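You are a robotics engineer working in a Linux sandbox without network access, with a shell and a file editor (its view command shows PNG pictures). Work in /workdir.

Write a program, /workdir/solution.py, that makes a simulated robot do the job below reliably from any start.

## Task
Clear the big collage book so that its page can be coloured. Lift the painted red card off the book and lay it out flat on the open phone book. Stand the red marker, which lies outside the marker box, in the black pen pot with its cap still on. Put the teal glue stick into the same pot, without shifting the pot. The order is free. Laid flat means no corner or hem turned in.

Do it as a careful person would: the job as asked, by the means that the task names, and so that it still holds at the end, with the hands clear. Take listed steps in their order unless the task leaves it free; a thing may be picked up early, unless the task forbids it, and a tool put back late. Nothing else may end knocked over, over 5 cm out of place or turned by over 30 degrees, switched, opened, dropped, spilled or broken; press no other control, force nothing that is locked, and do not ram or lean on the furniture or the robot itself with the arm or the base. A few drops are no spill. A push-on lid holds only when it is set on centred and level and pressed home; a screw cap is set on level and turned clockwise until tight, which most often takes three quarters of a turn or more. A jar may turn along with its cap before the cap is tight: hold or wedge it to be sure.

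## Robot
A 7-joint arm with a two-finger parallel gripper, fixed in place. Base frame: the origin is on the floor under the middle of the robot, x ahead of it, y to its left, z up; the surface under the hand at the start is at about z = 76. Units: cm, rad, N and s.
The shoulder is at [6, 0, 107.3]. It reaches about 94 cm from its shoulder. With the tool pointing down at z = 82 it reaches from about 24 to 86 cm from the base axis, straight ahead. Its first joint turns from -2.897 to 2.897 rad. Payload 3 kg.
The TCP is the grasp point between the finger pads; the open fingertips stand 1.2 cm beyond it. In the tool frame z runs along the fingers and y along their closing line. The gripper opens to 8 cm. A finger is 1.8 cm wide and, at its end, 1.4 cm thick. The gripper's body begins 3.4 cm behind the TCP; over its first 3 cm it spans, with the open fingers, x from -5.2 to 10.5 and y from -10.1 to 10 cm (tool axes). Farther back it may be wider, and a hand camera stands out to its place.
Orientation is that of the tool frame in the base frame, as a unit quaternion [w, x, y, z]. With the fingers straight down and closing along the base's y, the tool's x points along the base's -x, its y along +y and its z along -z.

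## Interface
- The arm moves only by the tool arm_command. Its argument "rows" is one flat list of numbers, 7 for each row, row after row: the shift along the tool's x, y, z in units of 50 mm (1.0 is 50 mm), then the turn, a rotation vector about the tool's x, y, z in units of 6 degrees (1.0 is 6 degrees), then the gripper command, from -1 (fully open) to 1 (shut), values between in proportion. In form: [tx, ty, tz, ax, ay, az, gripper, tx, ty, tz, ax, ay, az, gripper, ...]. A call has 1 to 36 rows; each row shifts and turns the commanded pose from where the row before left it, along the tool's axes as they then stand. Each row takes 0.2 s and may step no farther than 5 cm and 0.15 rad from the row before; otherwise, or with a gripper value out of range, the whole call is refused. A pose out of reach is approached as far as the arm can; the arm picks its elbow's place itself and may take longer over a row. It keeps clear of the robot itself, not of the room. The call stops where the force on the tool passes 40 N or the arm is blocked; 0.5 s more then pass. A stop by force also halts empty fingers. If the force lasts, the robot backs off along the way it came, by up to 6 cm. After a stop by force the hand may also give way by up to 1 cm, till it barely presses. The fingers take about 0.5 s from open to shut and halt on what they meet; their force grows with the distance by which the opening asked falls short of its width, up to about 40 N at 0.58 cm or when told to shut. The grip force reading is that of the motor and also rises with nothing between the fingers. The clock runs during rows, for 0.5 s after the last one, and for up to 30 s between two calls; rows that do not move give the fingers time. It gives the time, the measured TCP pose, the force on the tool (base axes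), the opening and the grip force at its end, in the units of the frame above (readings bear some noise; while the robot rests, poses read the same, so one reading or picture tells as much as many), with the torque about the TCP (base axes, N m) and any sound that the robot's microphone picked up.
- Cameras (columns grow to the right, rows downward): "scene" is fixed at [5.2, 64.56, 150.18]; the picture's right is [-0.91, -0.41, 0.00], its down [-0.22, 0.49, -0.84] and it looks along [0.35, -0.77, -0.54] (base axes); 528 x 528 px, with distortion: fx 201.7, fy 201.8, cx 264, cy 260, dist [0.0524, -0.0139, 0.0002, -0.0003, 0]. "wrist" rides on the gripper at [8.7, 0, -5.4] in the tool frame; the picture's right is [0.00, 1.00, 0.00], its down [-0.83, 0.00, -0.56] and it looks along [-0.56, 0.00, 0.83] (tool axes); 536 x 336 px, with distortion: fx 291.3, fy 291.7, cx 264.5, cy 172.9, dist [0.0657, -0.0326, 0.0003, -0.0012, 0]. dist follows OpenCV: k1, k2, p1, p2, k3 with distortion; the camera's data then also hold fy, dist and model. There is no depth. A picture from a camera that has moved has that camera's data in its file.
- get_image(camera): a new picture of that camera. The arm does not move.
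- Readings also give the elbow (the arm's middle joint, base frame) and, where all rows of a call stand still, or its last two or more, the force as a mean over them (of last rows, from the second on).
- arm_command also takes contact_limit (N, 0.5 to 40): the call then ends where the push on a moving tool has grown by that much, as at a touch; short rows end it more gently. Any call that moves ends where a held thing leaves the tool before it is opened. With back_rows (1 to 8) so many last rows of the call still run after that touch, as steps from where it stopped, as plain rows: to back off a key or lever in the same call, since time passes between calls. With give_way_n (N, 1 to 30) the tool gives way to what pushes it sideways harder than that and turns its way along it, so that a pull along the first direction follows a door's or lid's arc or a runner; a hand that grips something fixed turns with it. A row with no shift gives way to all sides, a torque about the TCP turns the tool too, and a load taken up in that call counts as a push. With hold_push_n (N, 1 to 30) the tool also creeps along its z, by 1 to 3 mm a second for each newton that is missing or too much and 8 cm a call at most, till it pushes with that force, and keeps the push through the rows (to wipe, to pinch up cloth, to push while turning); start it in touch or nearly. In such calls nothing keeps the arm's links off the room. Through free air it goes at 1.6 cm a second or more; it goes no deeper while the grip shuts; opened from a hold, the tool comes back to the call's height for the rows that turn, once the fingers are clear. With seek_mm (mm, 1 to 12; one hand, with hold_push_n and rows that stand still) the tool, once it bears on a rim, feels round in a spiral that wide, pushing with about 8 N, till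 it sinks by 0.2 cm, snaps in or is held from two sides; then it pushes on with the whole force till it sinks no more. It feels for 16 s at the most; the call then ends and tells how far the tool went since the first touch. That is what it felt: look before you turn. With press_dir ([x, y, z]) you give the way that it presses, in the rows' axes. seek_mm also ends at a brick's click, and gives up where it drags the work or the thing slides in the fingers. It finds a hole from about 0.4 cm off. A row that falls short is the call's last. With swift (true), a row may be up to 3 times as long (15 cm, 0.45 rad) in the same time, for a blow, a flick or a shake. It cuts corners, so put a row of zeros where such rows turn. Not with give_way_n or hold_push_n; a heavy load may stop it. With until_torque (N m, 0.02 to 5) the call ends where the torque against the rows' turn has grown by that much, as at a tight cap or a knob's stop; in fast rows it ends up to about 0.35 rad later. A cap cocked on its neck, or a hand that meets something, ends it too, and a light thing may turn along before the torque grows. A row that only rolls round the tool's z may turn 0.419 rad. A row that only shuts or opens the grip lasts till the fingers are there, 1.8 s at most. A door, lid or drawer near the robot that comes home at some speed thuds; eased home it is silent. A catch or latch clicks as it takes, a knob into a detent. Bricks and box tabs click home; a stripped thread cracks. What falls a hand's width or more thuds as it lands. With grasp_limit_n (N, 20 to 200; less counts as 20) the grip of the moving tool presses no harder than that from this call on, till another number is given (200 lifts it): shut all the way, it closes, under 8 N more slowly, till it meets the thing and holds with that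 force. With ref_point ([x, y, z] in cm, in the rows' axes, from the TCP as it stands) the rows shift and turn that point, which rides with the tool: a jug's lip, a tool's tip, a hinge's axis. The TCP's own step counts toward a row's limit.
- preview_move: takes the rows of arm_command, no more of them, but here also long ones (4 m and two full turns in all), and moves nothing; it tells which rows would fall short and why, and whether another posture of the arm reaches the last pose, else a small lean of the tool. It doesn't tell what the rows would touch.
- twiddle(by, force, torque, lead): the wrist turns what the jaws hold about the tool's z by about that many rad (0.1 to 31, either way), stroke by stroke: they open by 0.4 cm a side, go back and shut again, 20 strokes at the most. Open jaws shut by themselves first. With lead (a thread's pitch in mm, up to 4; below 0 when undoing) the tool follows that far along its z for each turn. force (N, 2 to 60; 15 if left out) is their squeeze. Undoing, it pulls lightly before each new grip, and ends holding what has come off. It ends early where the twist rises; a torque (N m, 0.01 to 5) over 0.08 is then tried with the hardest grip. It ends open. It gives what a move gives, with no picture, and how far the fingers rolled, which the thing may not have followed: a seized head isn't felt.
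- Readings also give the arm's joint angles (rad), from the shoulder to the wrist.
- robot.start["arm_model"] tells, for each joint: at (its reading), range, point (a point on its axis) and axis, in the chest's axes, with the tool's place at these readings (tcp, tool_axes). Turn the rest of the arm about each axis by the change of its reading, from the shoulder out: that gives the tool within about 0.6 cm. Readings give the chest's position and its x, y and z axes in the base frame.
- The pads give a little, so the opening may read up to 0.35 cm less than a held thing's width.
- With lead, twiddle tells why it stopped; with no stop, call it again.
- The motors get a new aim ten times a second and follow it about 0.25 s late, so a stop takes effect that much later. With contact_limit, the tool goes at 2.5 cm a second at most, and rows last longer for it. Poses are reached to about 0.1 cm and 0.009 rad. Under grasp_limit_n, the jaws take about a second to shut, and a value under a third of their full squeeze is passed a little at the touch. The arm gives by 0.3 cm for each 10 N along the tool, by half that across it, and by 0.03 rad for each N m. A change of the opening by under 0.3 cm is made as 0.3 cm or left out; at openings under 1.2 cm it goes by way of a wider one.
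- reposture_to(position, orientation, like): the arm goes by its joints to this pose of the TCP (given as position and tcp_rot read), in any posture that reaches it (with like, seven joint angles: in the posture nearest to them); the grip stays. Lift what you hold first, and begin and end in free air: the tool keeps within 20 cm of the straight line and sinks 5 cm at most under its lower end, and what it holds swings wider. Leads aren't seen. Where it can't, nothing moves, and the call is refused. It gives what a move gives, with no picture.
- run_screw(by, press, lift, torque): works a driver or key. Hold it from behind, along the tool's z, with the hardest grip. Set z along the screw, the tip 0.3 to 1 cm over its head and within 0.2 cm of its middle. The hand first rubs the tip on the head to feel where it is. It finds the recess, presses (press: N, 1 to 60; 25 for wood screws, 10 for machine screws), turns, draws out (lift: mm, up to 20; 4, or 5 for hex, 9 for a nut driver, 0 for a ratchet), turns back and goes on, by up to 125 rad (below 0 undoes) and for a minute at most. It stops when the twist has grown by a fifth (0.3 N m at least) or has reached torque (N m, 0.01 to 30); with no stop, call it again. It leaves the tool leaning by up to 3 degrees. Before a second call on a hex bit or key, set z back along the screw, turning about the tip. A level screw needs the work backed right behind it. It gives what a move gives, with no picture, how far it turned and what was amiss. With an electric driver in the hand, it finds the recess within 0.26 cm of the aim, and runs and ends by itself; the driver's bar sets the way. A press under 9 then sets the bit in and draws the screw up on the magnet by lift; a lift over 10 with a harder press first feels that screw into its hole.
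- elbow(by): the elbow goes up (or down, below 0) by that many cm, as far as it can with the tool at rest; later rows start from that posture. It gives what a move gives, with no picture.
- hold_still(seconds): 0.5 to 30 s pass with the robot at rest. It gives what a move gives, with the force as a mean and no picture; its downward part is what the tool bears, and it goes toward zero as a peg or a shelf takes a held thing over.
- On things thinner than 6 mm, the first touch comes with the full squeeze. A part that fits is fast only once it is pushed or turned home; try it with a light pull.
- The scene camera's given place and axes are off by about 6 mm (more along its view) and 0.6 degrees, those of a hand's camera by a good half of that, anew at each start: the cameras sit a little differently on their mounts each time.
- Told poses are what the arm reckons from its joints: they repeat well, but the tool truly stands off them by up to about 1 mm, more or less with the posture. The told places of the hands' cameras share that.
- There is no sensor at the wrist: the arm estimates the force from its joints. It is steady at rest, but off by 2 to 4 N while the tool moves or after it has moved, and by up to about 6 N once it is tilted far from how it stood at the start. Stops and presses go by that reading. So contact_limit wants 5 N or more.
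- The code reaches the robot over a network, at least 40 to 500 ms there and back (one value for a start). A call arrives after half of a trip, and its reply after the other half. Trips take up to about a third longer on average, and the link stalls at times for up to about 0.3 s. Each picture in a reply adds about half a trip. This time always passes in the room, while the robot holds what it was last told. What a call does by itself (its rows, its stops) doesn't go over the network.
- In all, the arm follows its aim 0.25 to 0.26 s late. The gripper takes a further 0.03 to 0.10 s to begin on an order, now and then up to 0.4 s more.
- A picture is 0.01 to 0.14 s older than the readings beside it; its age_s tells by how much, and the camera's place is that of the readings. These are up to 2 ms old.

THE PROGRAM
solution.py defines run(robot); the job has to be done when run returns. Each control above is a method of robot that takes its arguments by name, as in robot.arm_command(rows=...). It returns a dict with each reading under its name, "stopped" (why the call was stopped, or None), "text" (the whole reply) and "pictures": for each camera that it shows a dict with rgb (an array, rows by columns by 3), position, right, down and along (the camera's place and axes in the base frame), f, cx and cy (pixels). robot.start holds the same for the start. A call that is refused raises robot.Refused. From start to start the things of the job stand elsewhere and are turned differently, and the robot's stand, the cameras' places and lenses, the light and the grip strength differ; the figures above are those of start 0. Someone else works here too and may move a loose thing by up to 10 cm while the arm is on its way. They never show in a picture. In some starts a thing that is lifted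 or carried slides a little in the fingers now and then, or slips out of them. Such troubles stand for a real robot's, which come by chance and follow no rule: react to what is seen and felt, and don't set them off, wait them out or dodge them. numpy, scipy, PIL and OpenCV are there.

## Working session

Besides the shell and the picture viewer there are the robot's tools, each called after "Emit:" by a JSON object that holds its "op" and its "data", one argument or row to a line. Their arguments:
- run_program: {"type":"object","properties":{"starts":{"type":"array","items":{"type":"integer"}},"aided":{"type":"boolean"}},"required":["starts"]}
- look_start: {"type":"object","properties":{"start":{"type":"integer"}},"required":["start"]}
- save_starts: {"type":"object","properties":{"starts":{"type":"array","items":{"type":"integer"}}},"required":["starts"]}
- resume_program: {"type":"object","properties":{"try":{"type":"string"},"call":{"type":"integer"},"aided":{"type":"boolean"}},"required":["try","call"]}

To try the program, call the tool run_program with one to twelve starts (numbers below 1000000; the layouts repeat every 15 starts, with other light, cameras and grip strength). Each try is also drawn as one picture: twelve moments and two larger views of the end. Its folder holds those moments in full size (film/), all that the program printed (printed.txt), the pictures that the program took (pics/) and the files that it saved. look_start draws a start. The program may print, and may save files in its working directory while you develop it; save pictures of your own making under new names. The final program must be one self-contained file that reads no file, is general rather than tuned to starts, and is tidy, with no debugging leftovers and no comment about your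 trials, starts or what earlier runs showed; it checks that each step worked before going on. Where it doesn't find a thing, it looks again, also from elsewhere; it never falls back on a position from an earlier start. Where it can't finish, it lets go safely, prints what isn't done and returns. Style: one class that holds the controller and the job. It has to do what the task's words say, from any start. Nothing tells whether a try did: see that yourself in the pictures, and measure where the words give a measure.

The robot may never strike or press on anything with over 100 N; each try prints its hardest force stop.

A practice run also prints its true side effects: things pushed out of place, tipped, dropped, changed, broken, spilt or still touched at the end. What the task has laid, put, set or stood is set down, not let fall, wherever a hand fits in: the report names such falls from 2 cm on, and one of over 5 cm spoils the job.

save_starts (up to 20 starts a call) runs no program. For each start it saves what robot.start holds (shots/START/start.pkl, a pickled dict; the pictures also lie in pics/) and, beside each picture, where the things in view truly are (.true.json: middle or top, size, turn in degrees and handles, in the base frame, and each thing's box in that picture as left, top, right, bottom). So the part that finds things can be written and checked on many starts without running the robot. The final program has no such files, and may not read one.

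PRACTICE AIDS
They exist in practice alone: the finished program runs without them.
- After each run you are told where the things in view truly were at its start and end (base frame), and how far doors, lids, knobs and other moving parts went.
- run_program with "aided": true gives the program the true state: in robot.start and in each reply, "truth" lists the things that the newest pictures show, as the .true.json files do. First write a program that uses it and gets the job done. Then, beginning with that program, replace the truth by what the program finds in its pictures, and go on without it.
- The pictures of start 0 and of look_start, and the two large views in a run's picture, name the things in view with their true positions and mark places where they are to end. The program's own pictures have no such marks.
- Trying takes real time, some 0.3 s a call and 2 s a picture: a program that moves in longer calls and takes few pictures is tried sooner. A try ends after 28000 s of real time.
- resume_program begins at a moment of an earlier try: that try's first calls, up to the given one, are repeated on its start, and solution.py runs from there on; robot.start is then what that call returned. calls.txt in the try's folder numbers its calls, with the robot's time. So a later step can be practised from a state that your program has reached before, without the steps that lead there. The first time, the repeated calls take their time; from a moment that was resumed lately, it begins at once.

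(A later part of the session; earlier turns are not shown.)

View /workdir/dev/w.png

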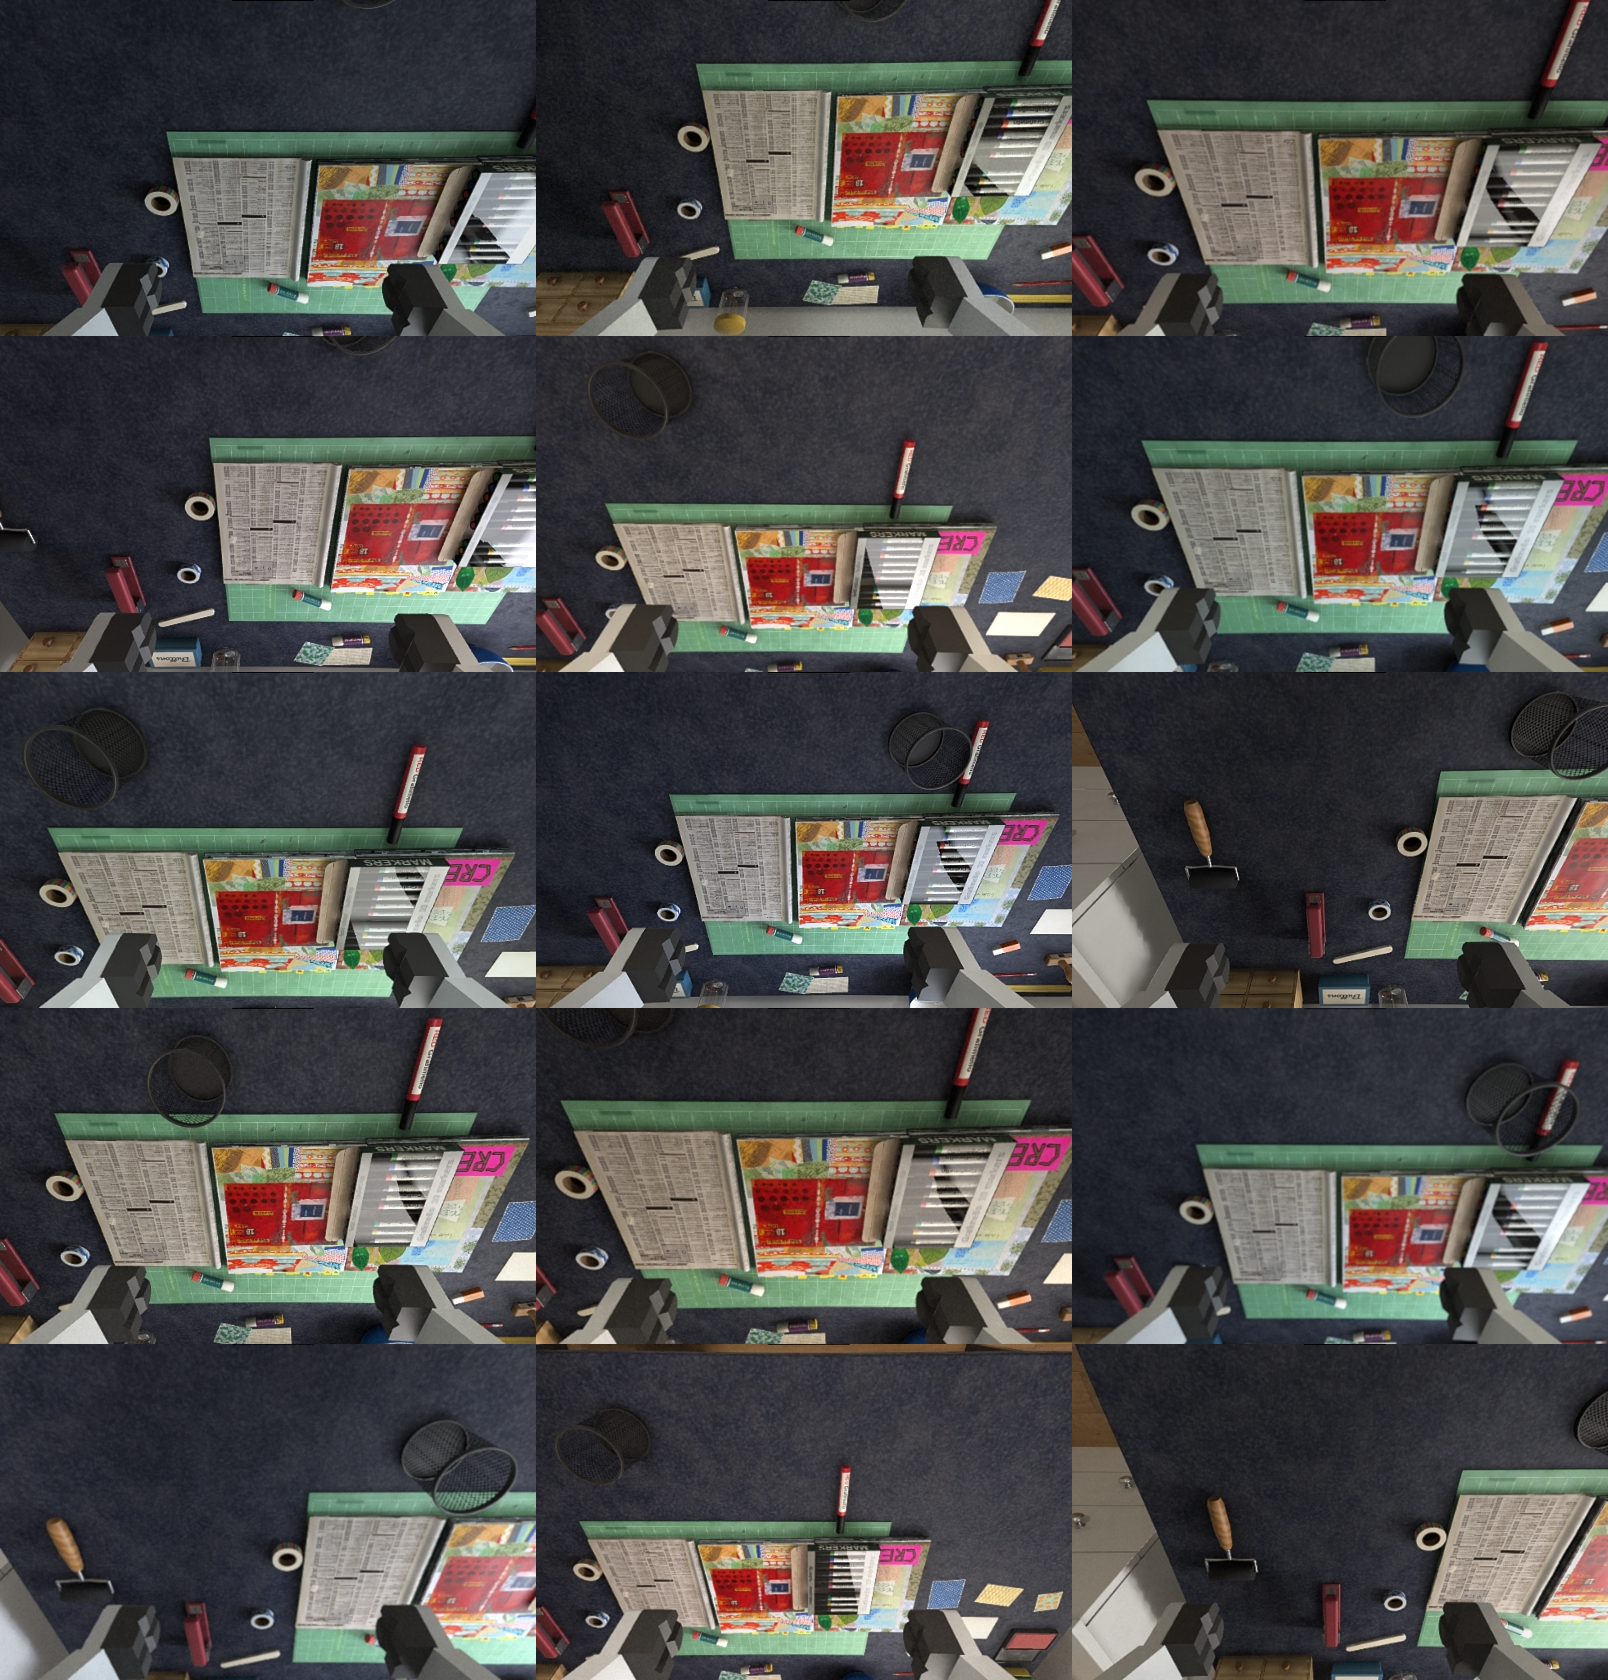

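View /workdir/dev/s.png

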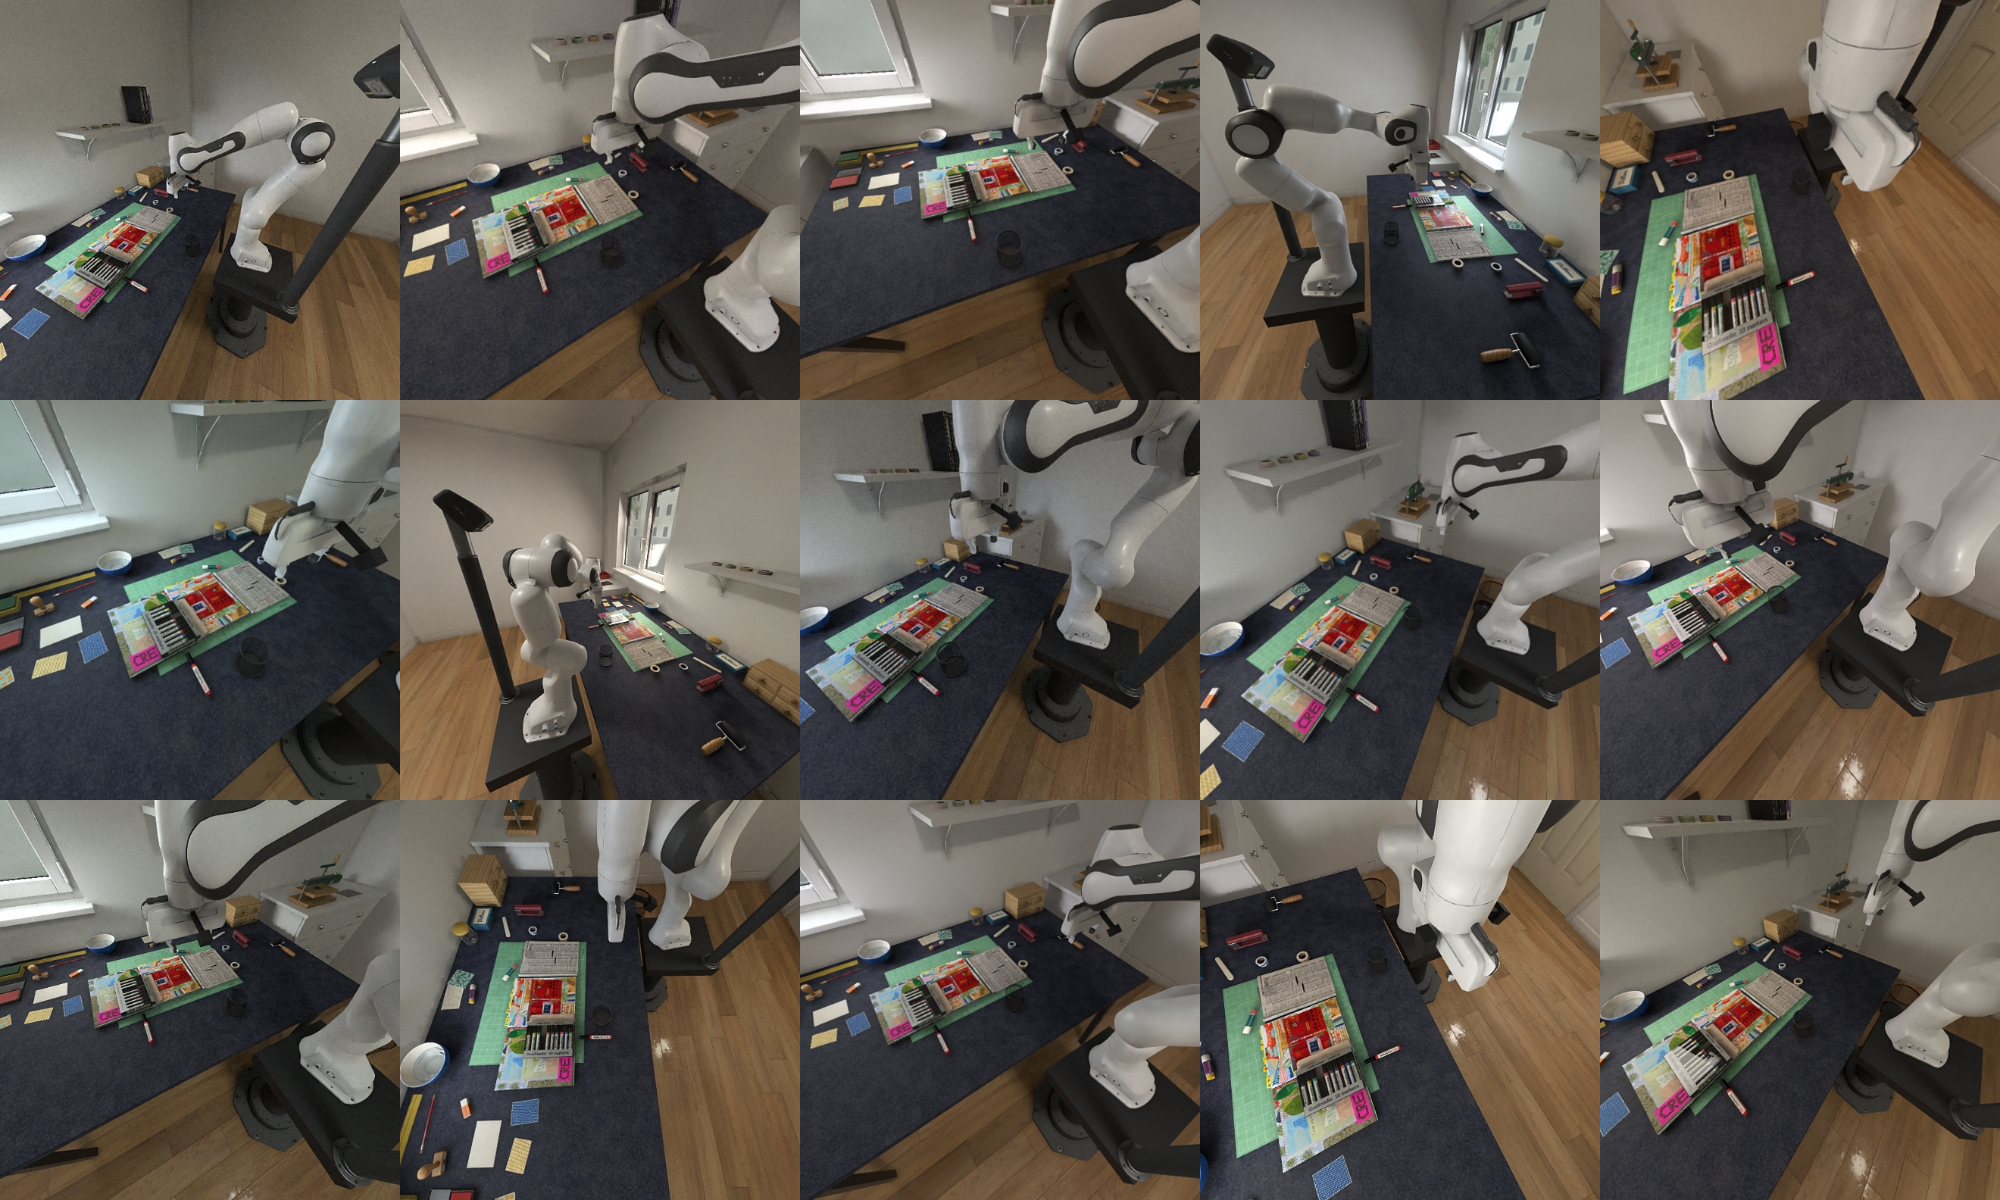

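```bash
cd /workdir; cat > dev/lib.py <<'E'
import numpy as np, cv2, pickle, json
from scipy.spatial.transform import Rotation as Rot
np.set_printoptions(precision=2, suppress=True, linewidth=160)
def rz(d): return Rot.from_euler('z', d, degrees=True).as_matrix()
def ry(d): return Rot.from_euler('y', d, degrees=True).as_matrix()
def rx(d): return Rot.from_euler('x', d, degrees=True).as_matrix()
DOWN = np.diag([-1.0, 1.0, -1.0])
def tool(yaw=0, pitch=0, roll=0):
    # pitch>0: fingers point toward heading (camera side goes down); roll about tool x
    return rz(yaw) @ DOWN @ ry(-pitch) @ rx(roll)
class Arm:
    def __init__(s, robot):
        s.r = robot; s.take(robot.start); s.g = 1 - s.w / 4 if s.w > 0.5 else 1; s.n = 0; s.truth = {}; s.tr(robot.start)
    def tr(s, o):
        t = o.get('truth')
        if t:
            if isinstance(t, dict): t = t.get('things', t)
            for x in t: s.truth[x['name']] = x
    def take(s, o):
        s.o = o; s.p = np.array(o['position'], float); q = o['tcp_rot']
        s.R = Rot.from_quat([q[1], q[2], q[3], q[0]]).as_matrix(); s.w = o['gripper_width']; s.f = np.array(o['force'])
    def rows(s, p0, R0, p, R, g, step=3.0, turn=0.12):
        rv = Rot.from_matrix(R0.T @ R).as_rotvec()
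        n = max(1, int(np.ceil(max(np.linalg.norm(p - p0) / step, np.linalg.norm(rv) / turn))))
        out = []
        for i in range(n):
            Ri = R0 @ Rot.from_rotvec(rv * i / n).as_matrix()
            out.append([*(Ri.T @ (p - p0) / n / 5), *(np.degrees(rv) / n / 6), g])
        return out
    def send(s, rows, **k):
        for i in range(0, len(rows), 36):
            o = s.r.arm_command(rows=[float(x) for r in rows[i:i + 36] for x in r], **k); s.take(o); s.tr(o)
            if o['stopped']: break
        return o
    def go(s, p=None, R=None, w=None, step=3.0, turn=0.12, wait=0, tag='', **k):
        p = s.p if p is None else np.array(p, float); R = s.R if R is None else R
        if w is not None: s.g = 1 - w / 4
        o = s.send(s.rows(s.p, s.R, p, R, s.g, step, turn) + [[0] * 6 + [s.g]] * wait, **k)
        print(tag, 't', o['time_s'], 'p', s.p, 'err', s.p - p, 'rot', round(np.degrees(Rot.from_matrix(s.R.T @ R).magnitude()), 1), 'w', s.w, 'gf', o['grasp_force'], 'f', s.f, 'STOP' if o['stopped'] else '', o['stopped'] or '')
        return o
    def grip(s, w, n=3, **k):
        s.g = 1 - w / 4
        o = s.send([[0] * 6 + [s.g]] * n, **k); print('grip', s.w, o['grasp_force'], s.p, s.f, o['stopped'] or ''); return o
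    def shot(s, name, cam='wrist'):
        o = s.r.get_image(camera=cam); s.tr(o); pic = o['pictures'][cam]
        cv2.imwrite(f'{name}.png', pic['rgb'][:, :, ::-1]); pickle.dump((pic, s.p, s.R, o.get('truth')), open(f'{name}.pkl', 'wb')); return pic
    def view(s, target, dist, R):
        c = np.array([8.7, 0, -5.4]); a = np.array([-0.56, 0, 0.83])
        return np.array(target, float) - R @ (c + a * dist)
E
cat > dev/mk.sh <<'E'
#!/bin/bash
cat /workdir/dev/lib.py /workdir/dev/$1 > /workdir/solution.py
E
chmod +x dev/mk.sh
cat > dev/e1.py <<'E'
def run(robot):
    a = Arm(robot)
    print(type(robot.start['truth']), [m for m in dir(robot) if not m.startswith('_')])
    R = tool(0, -20)
    o = a.go(a.view([65, 38, 78], 26, R), R); print(o['text']); print({k: v for k, v in o.items() if k not in ('text', 'pictures', 'truth')}, list(o['pictures']))
    a.shot('card_top')
    R = tool(0, 15)
    a.go(a.view([64, 36, 78], 20, R), R); a.shot('card_low')
    R = tool(70, 15)
    a.go(a.p + [0, 0, 5]); a.go(a.view([65, 29, 78], 18, R), R); a.shot('card_side')
    R = tool(0, -20)
    a.go(a.p + [0, 0, 8]); a.go(a.view([65, 16, 77], 32, R), R); a.shot('phone')
    R = tool(0, 0)
    a.go(a.view([83.6, 23.8, 77], 18, R), R); a.shot('glue')
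    a.go(a.p + [0, 0, 8])
    R = tool(0, -20)
    a.go(a.view([42, 55, 77], 22, R), R); a.shot('marker')
    a.go(a.p + [0, 0, 12])
    a.go(a.view([36.4, 29.1, 82], 24, R), R); a.shot('pot'); a.shot('sc', 'scene')
    for k, v in a.truth.items(): print({x: y for x, y in v.items() if x not in ('box', 'own_corners')})
E
dev/mk.sh e1.py
```

```text
(no output)
```

Emit:
{"op": "run_program", "data": {
  "starts": [1],
  "aided": true
}}

```text
start 1: the program ran to its end; ended at 31 s after 19 calls; force stops 0; side effects: none; picture: runs/003_start1/film.png
truly, at the start (base frame, cm): painted red card middle [65.0, 38.2, 78.2], its own corners [[57.9, 48.1, 78.1], [58.0, 28.1, 78.1], [72.2, 28.3, 78.1], [72.0, 48.2, 78.1]], 100% lying open; open phone book top [65.1, 14.6, 77.0], turned -90.0 degrees; red marker middle [42.0, 55.0, 76.9], turned -87.0 degrees; teal glue stick middle [83.6, 23.8, 77.3], turned 153.0 degrees; pen pot middle [36.4, 29.1, 80.9], turned -146.0 degrees
truly, at the end (base frame, cm): painted red card middle [65.0, 38.2, 78.2], its own corners [[57.9, 48.1, 78.1], [58.0, 28.1, 78.1], [72.2, 28.3, 78.1], [72.0, 48.2, 78.1]], 100% lying open; red marker middle [42.0, 55.0, 76.9], turned -87.0 degrees; pot top [36.4, 29.1, 76.4], turned -146.0 degrees; teal glue stick middle [83.6, 23.8, 77.3], turned 153.0 degrees; pen pot middle [36.4, 29.1, 80.9], turned -146.0 degrees; cap of the green marker middle [52.6, 50.9, 79.0], turned -179.0 degrees; cap of the blue marker middle [54.4, 51.0, 79.0], turned 0.0 degrees; cap of the orange marker middle [56.2, 51.0, 79.0], turned 1.0 degrees; cap of the red marker middle [47.1, 55.0, 77.1], turned -87.0 degrees; tuck flap of the marker box middle [61.0, 46.2, 78.8], turned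 to 94.0 degrees (shut 0.0, open 90.0); cap of the purple marker middle [58.2, 51.0, 79.0], turned -179.0 degrees; lid of the marker box middle [61.0, 47.9, 78.4], turned to 74.0 degrees (shut 0.0, open 180.0); quilt page of the glue book middle [65.7, 38.7, 78.1], turned to -0.0 degrees (shut 0.0, open 180.0); second page of the glue book middle [65.7, 38.7, 78.0], turned to -0.0 degrees (shut 0.0, open 180.0); third page of the glue book middle [65.7, 38.7, 77.9], turned to -0.0 degrees (shut 0.0, open 180.0); cap of the brown marker middle [60.0, 51.1, 79.0], turned 0.0 degrees
truly, parts that move: quilt page of the glue book turns from 0 (shut) to 180 (open) degrees: -0 at the start, -0 to -0 on the way, -0 at the end; second page of the glue book turns from 0 (shut) to 180 (open) degrees: -0 at the start, -0 to -0 on the way, -0 at the end; third page of the glue book turns from 0 (shut) to 180 (open) degrees: -0 at the start, -0 to -0 on the way, -0 at the end; tuck flap of the marker box turns from 0 (shut) to 90 (open) degrees: 94 at the start, 94 to 94 on the way, 94 at the end; lid of the marker box turns from 0 (shut) to 180 (open) degrees: 74 at the start, 74 to 74 on the way, 74 at the end; knob of the teal glue stick turns from 0 (shut) to 720 (open) degrees: 180 at the start, 180 to 180 on the way, 180 at the end
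': [77.9, 80.2]}
{'name': 'cap of the green marker', 'centre': [52.6, 50.9, 79.0], 'size': [1.6, 1.6, 4.2], 'yaw': -179.0, 'tilt': 90, 'foot_top_z': [77.9, 80.0]}
{'name': 'old phone book', 'centre': [65.5, 15.5, 77.0], 'size': [20.8, 28.9, 1.4], 'yaw': -90.0, 'tilt': 0, 'foot_top_z': [76.3, 77.7]}
{'name': 'top page of the phone book', 'centre': [65.1, 14.6, 77.0], 'corners': [[78.8, 5.1, 77.0], [79.1, 23.7, 77.0], [51.4, 24.0, 77.0], [51.1, 5.4, 77.0]], 'top_z': 77.1, 'lies_open': 1.0}
{'name': 'cap of the teal glue stick', 'centre': [85.1, 26.8, 77.3], 'size': [2.0, 2.0, 2.4], 'yaw': 153.0, 'tilt': 90, 'foot_top_z': [76.1, 78.4]}
{'name': 'striped paper tape', 'centre': [59.5, 2.3, 76.7], 'size': [5.0, 5.0, 1.5], 'yaw': -90.0, 'tilt': 0, 'foot_top_z': [76.0, 77.5]}
{'name': 'blue paper tape', 'centre': [76.0, -2.0, 76.7], 'size': [4.4, 4.4, 1.5], 'yaw': -90.0, 'tilt': 0, 'foot_top_z': [76.0, 77.5]}
{'name': 'torn snippet of cream paper', 'centre': [66.9, 7.6, 77.0], 'corners': [[67.9, 8.0, 77.0], [66.2, 8.4, 77.0], [66.0, 7.3, 77.0], [67.6, 6.9, 77.0]], 'top_z': 77.0, 'lies_open': 1.0}
{'name': 'knob of the teal glue stick', 'centre': [81.9, 20.5, 77.3], 'handles': [[81.9, 20.5, 77.3]], 'moves': 'turns', 'axis': [0.46, 0.89, 0.0], 'pivot': [81.6, 20.0, 77.3], 'now': 180.0, 'shut_open': [0.0, 720.0]}
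{'name': 'cap of the plum glue stick', 'centre': [99.1, 31.4, 77.0], 'size': [2.0, 2.0, 2.4], 'yaw': 10.0, 'tilt': 90, 'foot_top_z': [75.8, 78.1]}
{'name': 'plum glue stick', 'centre': [98.6, 34.7, 77.0], 'size': [2.0, 2.0, 6.2], 'yaw': 10.0, 'tilt': 90, 'foot_top_z': [75.8, 78.1]}
{'name': 'cap of the red marker', 'centre': [47.1, 55.0, 77.1], 'size': [1.6, 1.6, 4.2], 'yaw': -87.0, 'tilt': 88, 'foot_top_z': [75.9, 78.2]}
{'name': 'green marker', 'centre': [52.5, 56.0, 78.9], 'size': [1.5, 1.5, 12.9], 'yaw': -179.0, 'tilt': 90, 'foot_top_z': [77.9, 79.9]}
{'name': 'blue marker', 'centre': [54.3, 56.1, 79.0], 'size': [1.5, 1.5, 12.9], 'yaw': 0.0, 'tilt': 89, 'foot_top_z': [77.8, 80.1]}
{'name': 'orange marker', 'centre': [56.1, 56.1, 78.9], 'size': [1.5, 1.5, 12.9], 'yaw': 1.0, 'tilt': 90, 'foot_top_z': [77.9, 79.9]}
{'name': 'purple marker', 'centre': [58.2, 56.1, 78.9], 'size': [1.5, 1.5, 12.9], 'yaw': -179.0, 'tilt': 90, 'foot_top_z': [77.9, 79.9]}
{'name': 'brown marker', 'centre': [59.9, 56.2, 79.0], 'size': [1.5, 1.5, 12.9], 'yaw': 0.0, 'tilt': 89, 'foot_top_z': [77.8, 80.1]}
{'name': 'pot', 'top': [36.4, 29.1, 76.4], 'size': [5.5, 5.5], 'yaw': -146.0}
```

```bash
cd /workdir; ls runs/003_start1 runs/003_start1/pics; head -c 5500 runs/003_start1/printed.txt; cat > dev/mont.py <<'E'
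import sys,cv2,numpy as np
out=sys.argv[1]; cols=int(sys.argv[2]); sc=float(sys.argv[3]); ims=[]
for f in sys.argv[4:]:
    a=cv2.imread(f); a=cv2.resize(a,None,fx=sc,fy=sc,interpolation=cv2.INTER_CUBIC if sc>1 else cv2.INTER_AREA)
    cv2.putText(a,f.split('/')[-1][:-4],(4,14),0,0.5,(0,255,255),1); ims.append(a)
h=max(a.shape[0] for a in ims); w=max(a.shape[1] for a in ims)
ims=[cv2.copyMakeBorder(a,0,h-a.shape[0],0,w-a.shape[1],0) for a in ims]
while len(ims)%cols: ims.append(ims[0]*0)
cv2.imwrite(out,np.vstack([np.hstack(ims[i:i+cols]) for i in range(0,len(ims),cols)]))
E
d=runs/003_start1; python3 dev/mont.py dev/m.png 2 1.5 $d/card_top.png $d/card_low.png $d/card_side.png $d/phone.png $d/glue.png $d/marker.png $d/pot.png
```

```text
runs/003_start1:
calls.txt
card_low.pkl
card_low.png
card_side.pkl
card_side.png
card_top.pkl
card_top.png
film
film.png
glue.pkl
glue.png
marker.pkl
marker.png
phone.pkl
phone.png
pics
pot.pkl
pot.png
printed.txt
sc.pkl
sc.png
solution.py

runs/003_start1/pics:
000_scene.json
000_scene.png
000_wrist.json
000_wrist.png
002_wrist.json
002_wrist.png
005_wrist.json
005_wrist.png
008_wrist.json
008_wrist.png
012_wrist.json
012_wrist.png
015_wrist.json
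015_wrist.png
019_wrist.json
019_wrist.png
022_wrist.json
022_wrist.png
024_scene.json
024_scene.png
<class 'list'> ['Refused', 'start']
 t 3.1 p [65.01 38.05 95.38] err [-0.02  0.05  0.17] rot 0.3 w 8.0 gf 0.1 f [ 0.6  0.3 -0.1]  
time_s: 3.1
position: [65.01, 38.05, 95.38]
tcp_rot: [-0.173, -0.002, 0.985, 0.002]
force: [0.6, 0.3, -0.1]
wrist_torque: [-0.21, 0.06, -0.1]
gripper_width: 8.0
grasp_force: 0.1
joint angles: [0.485, 0.829, 0.063, 1.086, 0.131, 1.527, 0.504]
elbow: [31.3, 13.9, 122.6]
joints allow a turn about the tool's z of: [1.745, -4.363]
chest position: [-0.02, -0.01, 107.3]
chest axes: [[1.0, 0.0, 0.0001], [0.0, 1.0, 0.0001], [-0.0001, -0.0001, 1.0]]
{'stopped': None, 'time_s': 3.1, 'position': [65.01, 38.05, 95.38], 'tcp_rot': [-0.173, -0.002, 0.985, 0.002], 'force': [0.6, 0.3, -0.1], 'wrist_torque': [-0.21, 0.06, -0.1], 'gripper_width': 8.0, 'grasp_force': 0.1, 'joint angles': [0.485, 0.829, 0.063, 1.086, 0.131, 1.527, 0.504], 'elbow': [31.3, 13.9, 122.6], "joints allow a turn about the tool's z of": [1.745, -4.363], 'chest position': [-0.02, -0.01, 107.3], 'chest axes': [[1.0, 0.0, 0.0001], [0.0, 1.0, 0.0001], [-0.0001, -0.0001, 1.0]]} []
 t 5.5 p [58.72 35.98 88.06] err [ 0.03 -0.02 -0.11] rot 0.4 w 8.0 gf 0.1 f [-1.6 -0.8  0.5]  
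 t 7.3 p [58.72 35.96 93.02] err [ 0.   -0.02 -0.04] rot 0.2 w 8.0 gf 0.0 f [-0.8 -1.2 -0.1]  
 t 10.4 p [63.65 25.5  86.94] err [-0.05  0.07  0.08] rot 0.6 w 8.0 gf 0.1 f [ 0.9  1.6 -0.9]  
 t 12.4 p [63.64 25.38 94.84] err [-0.01 -0.12 -0.1 ] rot 0.3 w 8.0 gf 0.1 f [ 0.8 -1.2 -0.5]  
 t 15.7 p [ 63.63  16.1  100.07] err [0.06 0.1  0.03] rot 0.2 w 8.0 gf 0.1 f [ 0.7 -0.5 -1.2]  
 t 18.9 p [82.24 23.87 86.54] err [0.02 0.07 0.  ] rot 0.3 w 8.0 gf 0.1 f [ 0.2  0.9 -0.6]  
 t 20.8 p [82.23 23.84 94.55] err [-0.01 -0.03  0.01] rot 0.0 w 8.0 gf 0.0 f [ 0.5 -0.6 -1.3]  
 t 25.1 p [43.02 55.04 90.17] err [ 0.02  0.04 -0.15] rot 0.2 w 8.0 gf 0.1 f [-0.5 -0.2 -1.3]  
 t 27.2 p [ 42.99  54.98 102.14] err [-0.03 -0.06 -0.03] rot 0.2 w 8.0 gf 0.1 f [-0.8 -0.8 -0.6]  
 t 30.0 p [36.8  29.03 97.28] err [-0.11 -0.07  0.01] rot 0.4 w 8.0 gf 0.1 f [ 0.1  0.6 -0.9]  
{'name': 'painted red card', 'centre': [65.0, 38.2, 78.2], 'corners': [[72.2, 28.3, 78.1], [72.0, 48.2, 78.1], [57.9, 48.1, 78.1], [58.0, 28.1, 78.1]], 'top_z': 78.4, 'lies_open': 1.0}
{'name': 'open phone book', 'top': [65.1, 14.6, 77.0], 'size': [17.6, 26.0], 'yaw': -90.0}
{'name': 'red marker', 'centre': [42.0, 55.0, 76.9], 'size': [1.5, 1.5, 12.9], 'yaw': -87.0, 'tilt': 89, 'foot_top_z': [75.8, 78.1]}
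{'name': 'teal glue stick', 'centre': [83.6, 23.8, 77.3], 'size': [2.0, 2.0, 6.2], 'yaw': 153.0, 'tilt': 90, 'foot_top_z': [76.1, 78.4]}
{'name': 'pen pot', 'centre': [36.4, 29.1, 80.9], 'size': [8.0, 8.0, 9.8], 'yaw': -146.0, 'tilt': 0, 'foot_top_z': [76.0, 85.8]}
{'name': 'quilt page of the glue book', 'centre': [65.7, 38.7, 78.1], 'handles': [[66.0, 28.0, 78.1]], 'moves': 'turns', 'axis': [-1.0, -0.02, 0.0], 'pivot': [65.4, 50.3, 78.1], 'now': -0.0, 'shut_open': [0.0, 180.0]}
{'name': 'second page of the glue book', 'centre': [65.7, 38.7, 78.0], 'handles': [[66.0, 28.0, 78.0]], 'moves': 'turns', 'axis': [-1.0, -0.02, 0.0], 'pivot': [65.4, 50.3, 78.1], 'now': -0.0, 'shut_open': [0.0, 180.0]}
{'name': 'third page of the glue book', 'centre': [65.7, 38.7, 77.9], 'handles': [[66.0, 28.0, 77.9]], 'moves': 'turns', 'axis': [-1.0, -0.02, 0.0], 'pivot': [65.4, 50.3, 78.1], 'now': -0.0, 'shut_open': [0.0, 180.0]}
{'name': 'big glue book', 'centre': [66.3, 38.7, 77.1], 'size': [23.6, 29.9, 1.5], 'yaw': -90.0, 'tilt': 0, 'foot_top_z': [76.3, 77.8]}
{'name': 'tuck flap of the marker box', 'centre': [61.0, 46.2, 78.8], 'moves': 'turns', 'axis': [1.0, 0.02, 0.0], 'pivot': [61.0, 47.0, 78.7], 'now': 94.0, 'shut_open': [0.0, 90.0]}
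{'name': 'lid of the marker box', 'centre': [61.0, 47.9, 78.4], 'moves': 'turns', 'axis': [1.0, 0.02, 0.0], 'pivot': [61.0, 48.8, 78.1], 'now': 74.0, 'shut_open': [0.0, 180.0]}
{'name': 'green cutting mat', 'centre': [69.8, 35.0, 76.1], 'size': [59.9, 45.2, 0.3], 'yaw': -90.0, 'tilt': 0, 'foot_top_z': [76.0, 76.3]}
{'name': 'cap of the teal marker', 'centre': [65.7, 51.2, 79.0], 'size': [1.6, 1.6, 4.2], 'yaw': 0.0, 'tilt': 89, 'foot_top_z': [77.9, 80.2]}
{'name': 'cap of the yellow marker', 'centre': [67.4, 51.2, 79.0], 'size': [1.6, 1.6, 4.2], 'yaw': 1.0, 'tilt': 90, 'foot_top_z': [77.9, 80.0]}
{'name': 'cap of the pink marker', 'centre': [61.8, 51.1, 79.0], 'size': [1.6, 1.6, 4.2], 'yaw': 1.0, 'tilt': 90, 'foot_top_z': [77.9, 80.0]}
{'name': 'cap of the brown marker', 'centre': [60.0, 51.1, 79.0], 'size': [1.6, 1.6, 4.2], 'yaw': 0.0, 'tilt': 89, 'foot_top_z': [77.9, 80.2]}
{'name': 'cap of the black marker', 'centre': [69.5, 51.2, 79.0], 'size': [1.6, 1.6, 4.2], 'yaw': -179.0, 'tilt': 90, 'foot_top_z': [77.9, 80.0]}
{'name': 'cap of the purple marker', 'centre': [58.2, 51.0, 79.0], 'size': [1.6, 1.6, 4.2], 'yaw': -179.0, 'tilt': 90, 'foot_top_z': [77.9, 80.0]}
{'name': 'cap of the orange marker', 'centre': [56.2, 51.0, 79.0], 'size': [1.6, 1.6, 4.2], 'yaw': 1.0, 'tilt': 90, 'foot_top_z': [77.9, 80.0]}
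{'name': 'cap of the blue marker', 'centre': [54.4, 51.0, 79.0], 'size': [1.6, 1.6, 4.2], 'yaw': 0.0, 'tilt': 89, 'foot_top_z': [77.9, 80.2]}
{'name': 'cap of the green marker', 'centre': [52.6, 50.9, 79.0], 'size': [1.6, 1.6, 4.2], 'yaw': -179.0, 'tilt': 90, 'foot_top_z': [77.9, 80.0]}
{'name': 'old phone book', 'centre': [65.5, 15.5, 77.0], 'size': [20.8, 28.9, 1.4], 'yaw': -90.0, 'tilt': 0, 'foot_top_z': [76.3, 77.7]}
{'name': 'top page of the phone book', 'centre': [65.1, 14.6, 77.0],
```

View /workdir/dev/m.png

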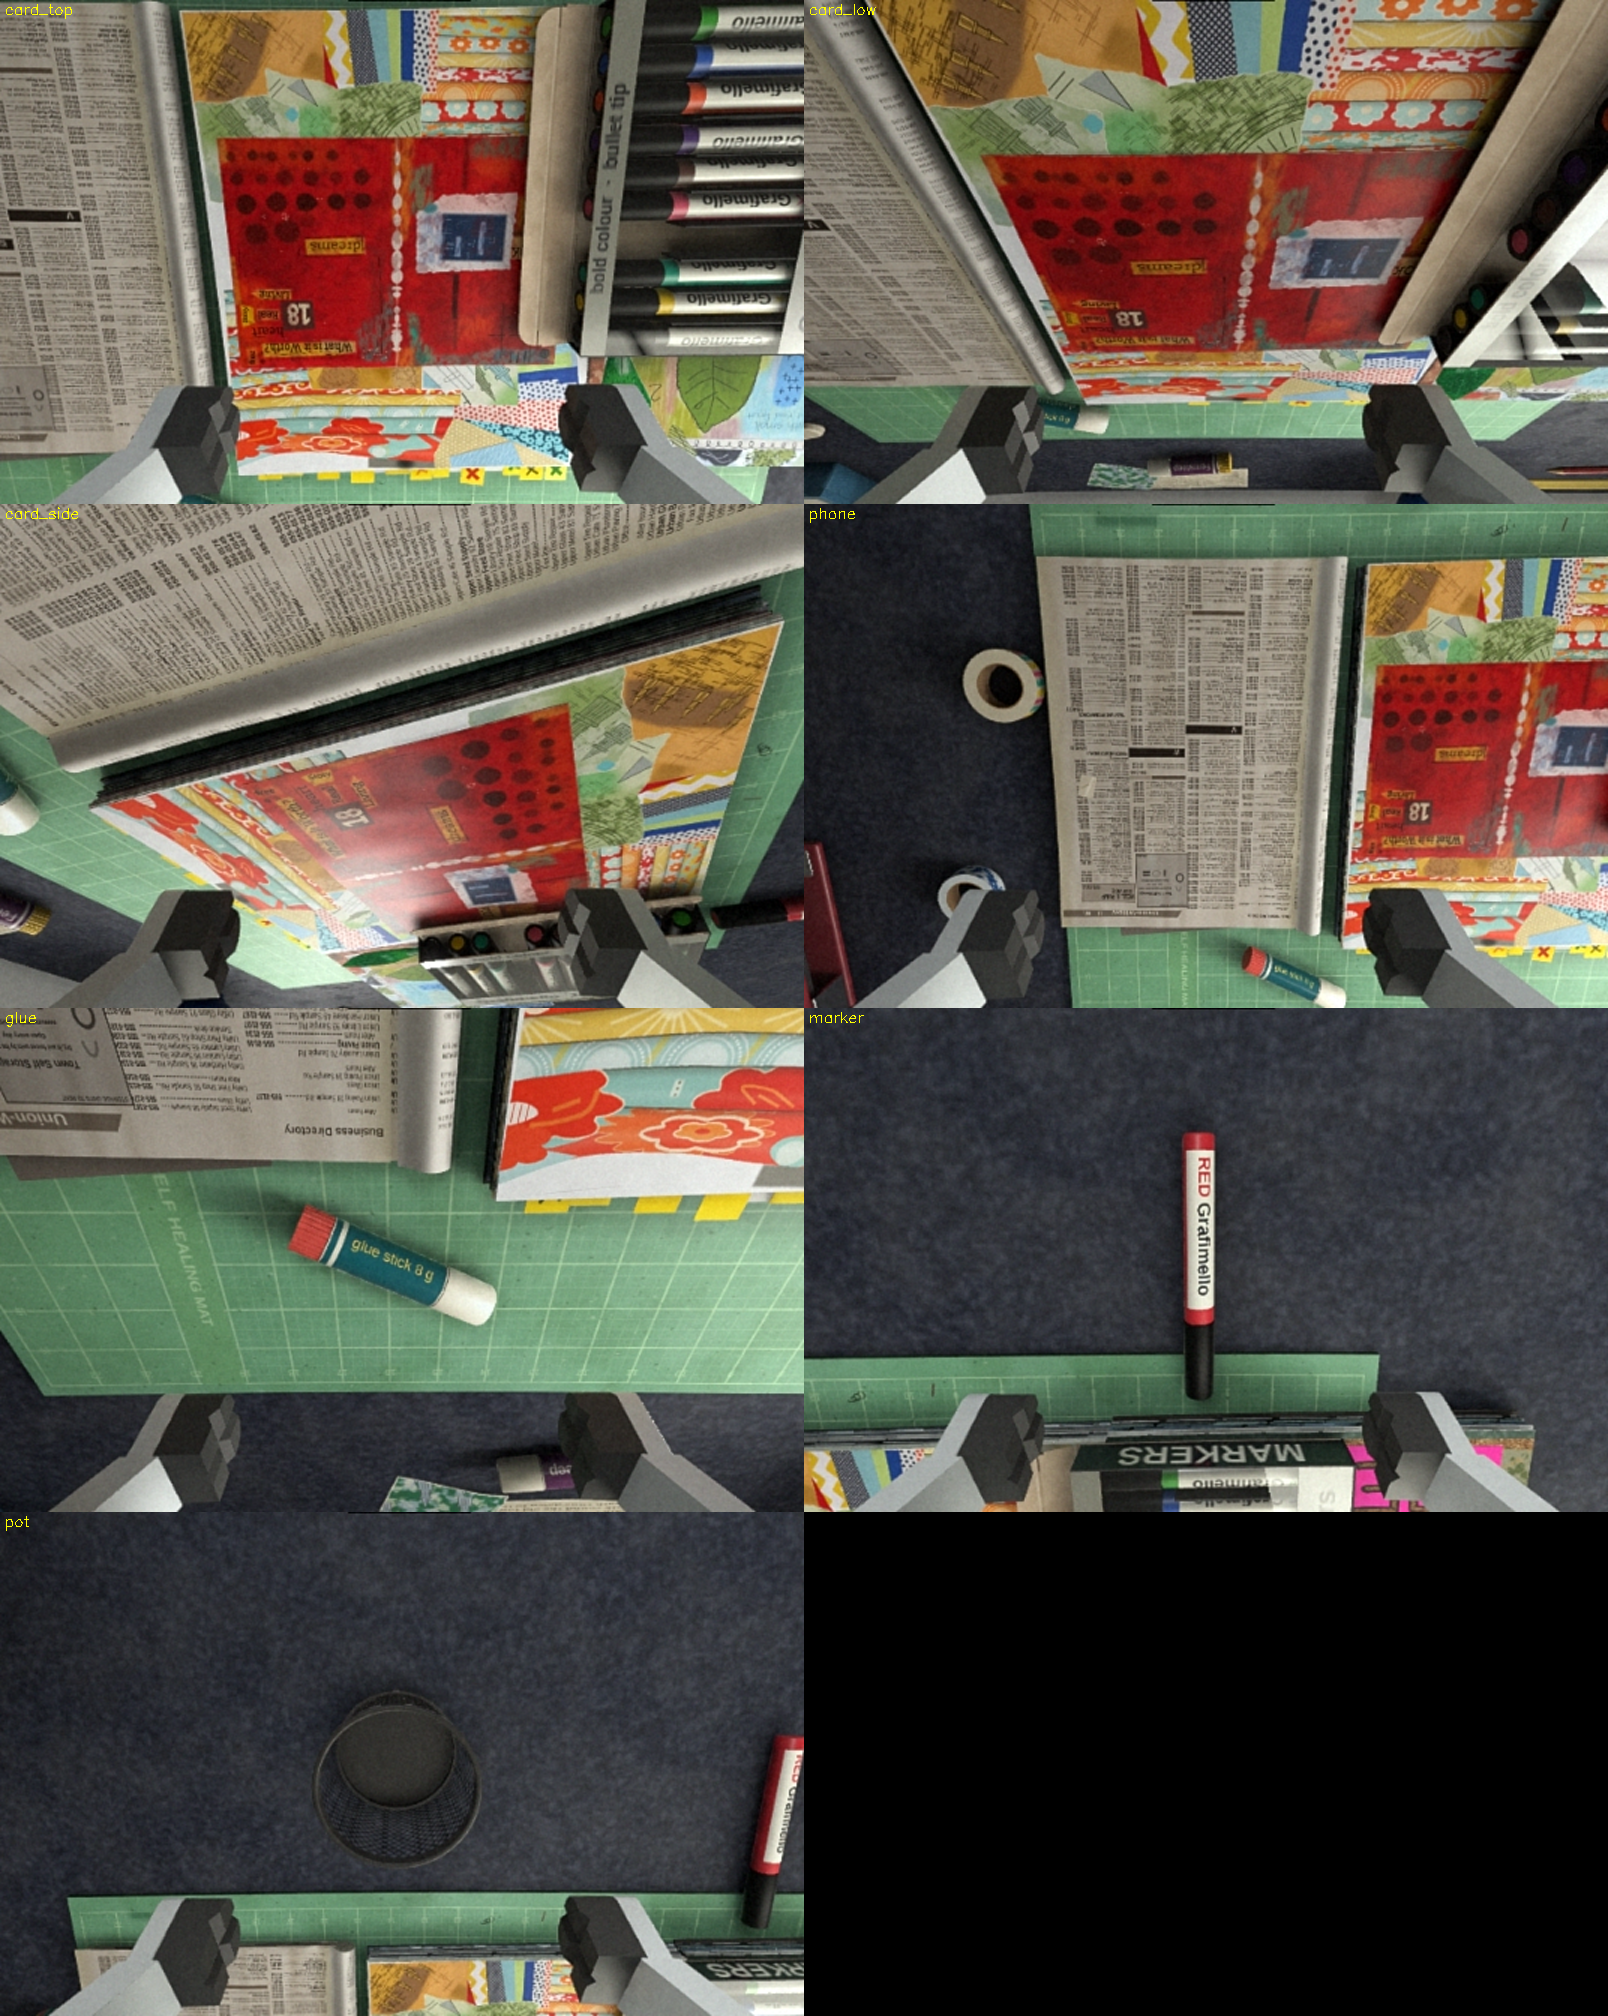

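```bash
cd /workdir; cat > dev/e2.py <<'E'
def run(robot):
    a = Arm(robot)
    import io, contextlib
    a.go([48, -12, 92], tool(0), w=0.0)
    for w, yaw, pitch, roll in [(0,0,0,0),(0,0,-20,0),(0,0,-30,0),(0,0,-40,0),(0,0,-50,0),(0,0,-60,0),(0,0,20,0),(0,0,30,0),(0,0,40,0),(0,90,0,15),(0,90,0,25),(0,90,0,35),(0,90,0,45),(0,90,0,-25),(0,90,0,-35),(0,90,0,-45),(4,90,0,25),(4,0,0,0)]:
        with contextlib.redirect_stdout(io.StringIO()):
            R = tool(yaw, pitch, roll)
            x = 42 if pitch <= 0 else 50
            a.go([x, -12, 86], R, w=w)
            o = a.go([x, -12, 75.5], R, contact_limit=5, step=0.25)
            p, f, RR = a.p.copy(), a.f.copy(), a.R.copy()
        print(w, yaw, pitch, roll, 'z', round(p[2] - 76, 2), 'f', f, 'tq', o['wrist_torque'], 'z axis', RR[:, 2], o['stopped'])
        if (pitch, roll) in [(-50,0),(0,35),(0,0)]: a.shot(f's_{w}_{pitch}_{roll}', 'scene'); a.shot(f'w_{w}_{pitch}_{roll}')
        with contextlib.redirect_stdout(io.StringIO()):
            a.go([x, -12, 86], R)
E
dev/mk.sh e2.py
```

```text
(no output)
```

Emit:
{"op": "run_program", "data": {
  "starts": [3]
}}

```text
start 3: the program ran to its end; ended at 194 s after 63 calls; force stops 1, the hardest at 40 N; side effects: none; picture: runs/004_start3/film.png
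truly, at the start (base frame, cm): painted red card middle [65.0, 33.2, 78.2], its own corners [[57.9, 43.1, 78.1], [58.0, 23.1, 78.1], [72.2, 23.3, 78.1], [72.0, 43.2, 78.1]], 100% lying open; open phone book top [65.1, 9.6, 77.0], turned -90.0 degrees; red marker middle [42.0, 50.0, 76.9], turned -87.0 degrees; teal glue stick middle [83.6, 18.8, 77.3], turned 153.0 degrees; pen pot middle [31.1, 18.4, 80.9], turned 54.0 degrees; striped paper tape middle [59.5, -2.7, 76.7], turned -90.0 degrees
truly, at the end (base frame, cm): painted red card middle [65.0, 33.2, 78.2], its own corners [[57.9, 43.1, 78.1], [58.0, 23.1, 78.1], [72.2, 23.3, 78.1], [72.0, 43.2, 78.1]], 100% lying open; open phone book top [65.1, 9.6, 77.0], turned -90.0 degrees; red marker middle [42.0, 50.0, 76.9], turned -87.0 degrees; teal glue stick middle [83.6, 18.8, 77.3], turned 153.0 degrees; pen pot middle [31.1, 18.4, 80.9], turned 54.0 degrees; striped paper tape middle [59.5, -2.7, 76.7], turned -90.0 degrees; rubber brayer middle [59.4, -38.0, 77.2], turned -90.0 degrees; top page of the phone book middle [65.1, 9.6, 77.0], its own corners [[51.4, 19.0, 77.0], [51.1, 0.4, 77.0], [78.8, 0.1, 77.0], [79.1, 18.7, 77.0]], 100% lying open; old phone book middle [65.5, 10.5, 77.0], turned -90.0 degrees; blue paper tape middle [76.0, -7.0, 76.7], turned -90.0 degrees; roller of the brayer middle [67.0, -38.0, 77.6], turned to 0.0 degrees (shut 0.0, open 360.0); stapler arm middle [78.9, -20.0, 79.7], turned to -0.0 degrees (shut 0.0, open 7.0); wine-red stapler middle [79.0, -20.0, 77.8], turned -90.0 degrees
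truly, parts that move: stapler arm turns from 0 (shut) to 7 (open) degrees: -0 at the start, -0 to -0 on the way, -0 at the end; roller of the brayer turns from 0 (shut) to 360 (open) degrees: 0 at the start, 0 to 0 on the way, 0 at the end; knob of the teal glue stick turns from 0 (shut) to 720 (open) degrees: 180 at the start, 180 to 180 on the way, 180 at the end
7] stopped in row 36: the force on the tool changed by as much as was asked; the commanded pose now lies on the row's line, as far along as the tool got
0 0 40 0 z 2.32 f [-0.1 -1.1  1.2] tq [0.04, -0.04, 0.14] z axis [ 0.64 -0.   -0.77] stopped in row 33: the force on the tool changed by as much as was asked; the commanded pose now lies on the row's line, as far along as the tool got
0 90 0 15 z 1.54 f [-0.5 -1.3  0.5] tq [0.1, -0.19, 0.21] z axis [ 0.26  0.   -0.97] stopped in row 35: the force on the tool changed by as much as was asked; the commanded pose now lies on the row's line, as far along as the tool got
0 90 0 25 z 1.67 f [ 0.   0.1 -0.1] tq [0.01, -0.05, 0.07] z axis [ 0.43  0.   -0.91] stopped in row 36: the force on the tool changed by as much as was asked; the commanded pose now lies on the row's line, as far along as the tool got
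0 90 0 35 z 2.36 f [-1.2 -0.9  1.5] tq [0.07, -0.05, 0.2] z axis [ 0.56  0.   -0.83] stopped in row 34: the force on the tool changed by as much as was asked; the commanded pose now lies on the row's line, as far along as the tool got
0 90 0 45 z 4.13 f [-0.9 -0.2 -0.5] tq [-0.04, -0.3, 0.12] z axis [ 0.71  0.   -0.71] stopped in row 26: the force on the tool passed its limit at 40 N (the readings are from after the stop); the commanded pose is now the measured one
0 90 0 -25 z 1.71 f [-1.3  0.3  3. ] tq [0.12, -0.17, -0.03] z axis [-0.42  0.01 -0.91] stopped in row 36: the force on the tool changed by as much as was asked; the commanded pose now lies on the row's line, as far along as the tool got
0 90 0 -35 z 2.53 f [0.4 0.5 3.8] tq [0.06, -0.15, -0.01] z axis [-0.58 -0.   -0.82] stopped in row 33: the force on the tool changed by as much as was asked; the commanded pose now lies on the row's line, as far along as the tool got
0 90 0 -45 z 4.1 f [-0.3  0.1  2. ] tq [0.11, 0.02, -0.11] z axis [-0.7  -0.   -0.71] stopped in row 26: the force on the tool changed by as much as was asked; the commanded pose now lies on the row's line, as far along as the tool got
4 90 0 25 z 2.57 f [-0.3 -0.8  0.8] tq [0.08, 0.04, 0.11] z axis [ 0.42  0.   -0.91] stopped in row 32: the force on the tool changed by as much as was asked; the commanded pose now lies on the row's line, as far along as the tool got
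4 0 0 0 z 1.23 f [ 0.  -1.2  2. ] tq [0.06, -0.06, 0.0] z axis [ 0. -0. -1.] stopped in row 36: the force on the tool changed by as much as was asked; the commanded pose now lies on the row's line, as far along as the tool got
```

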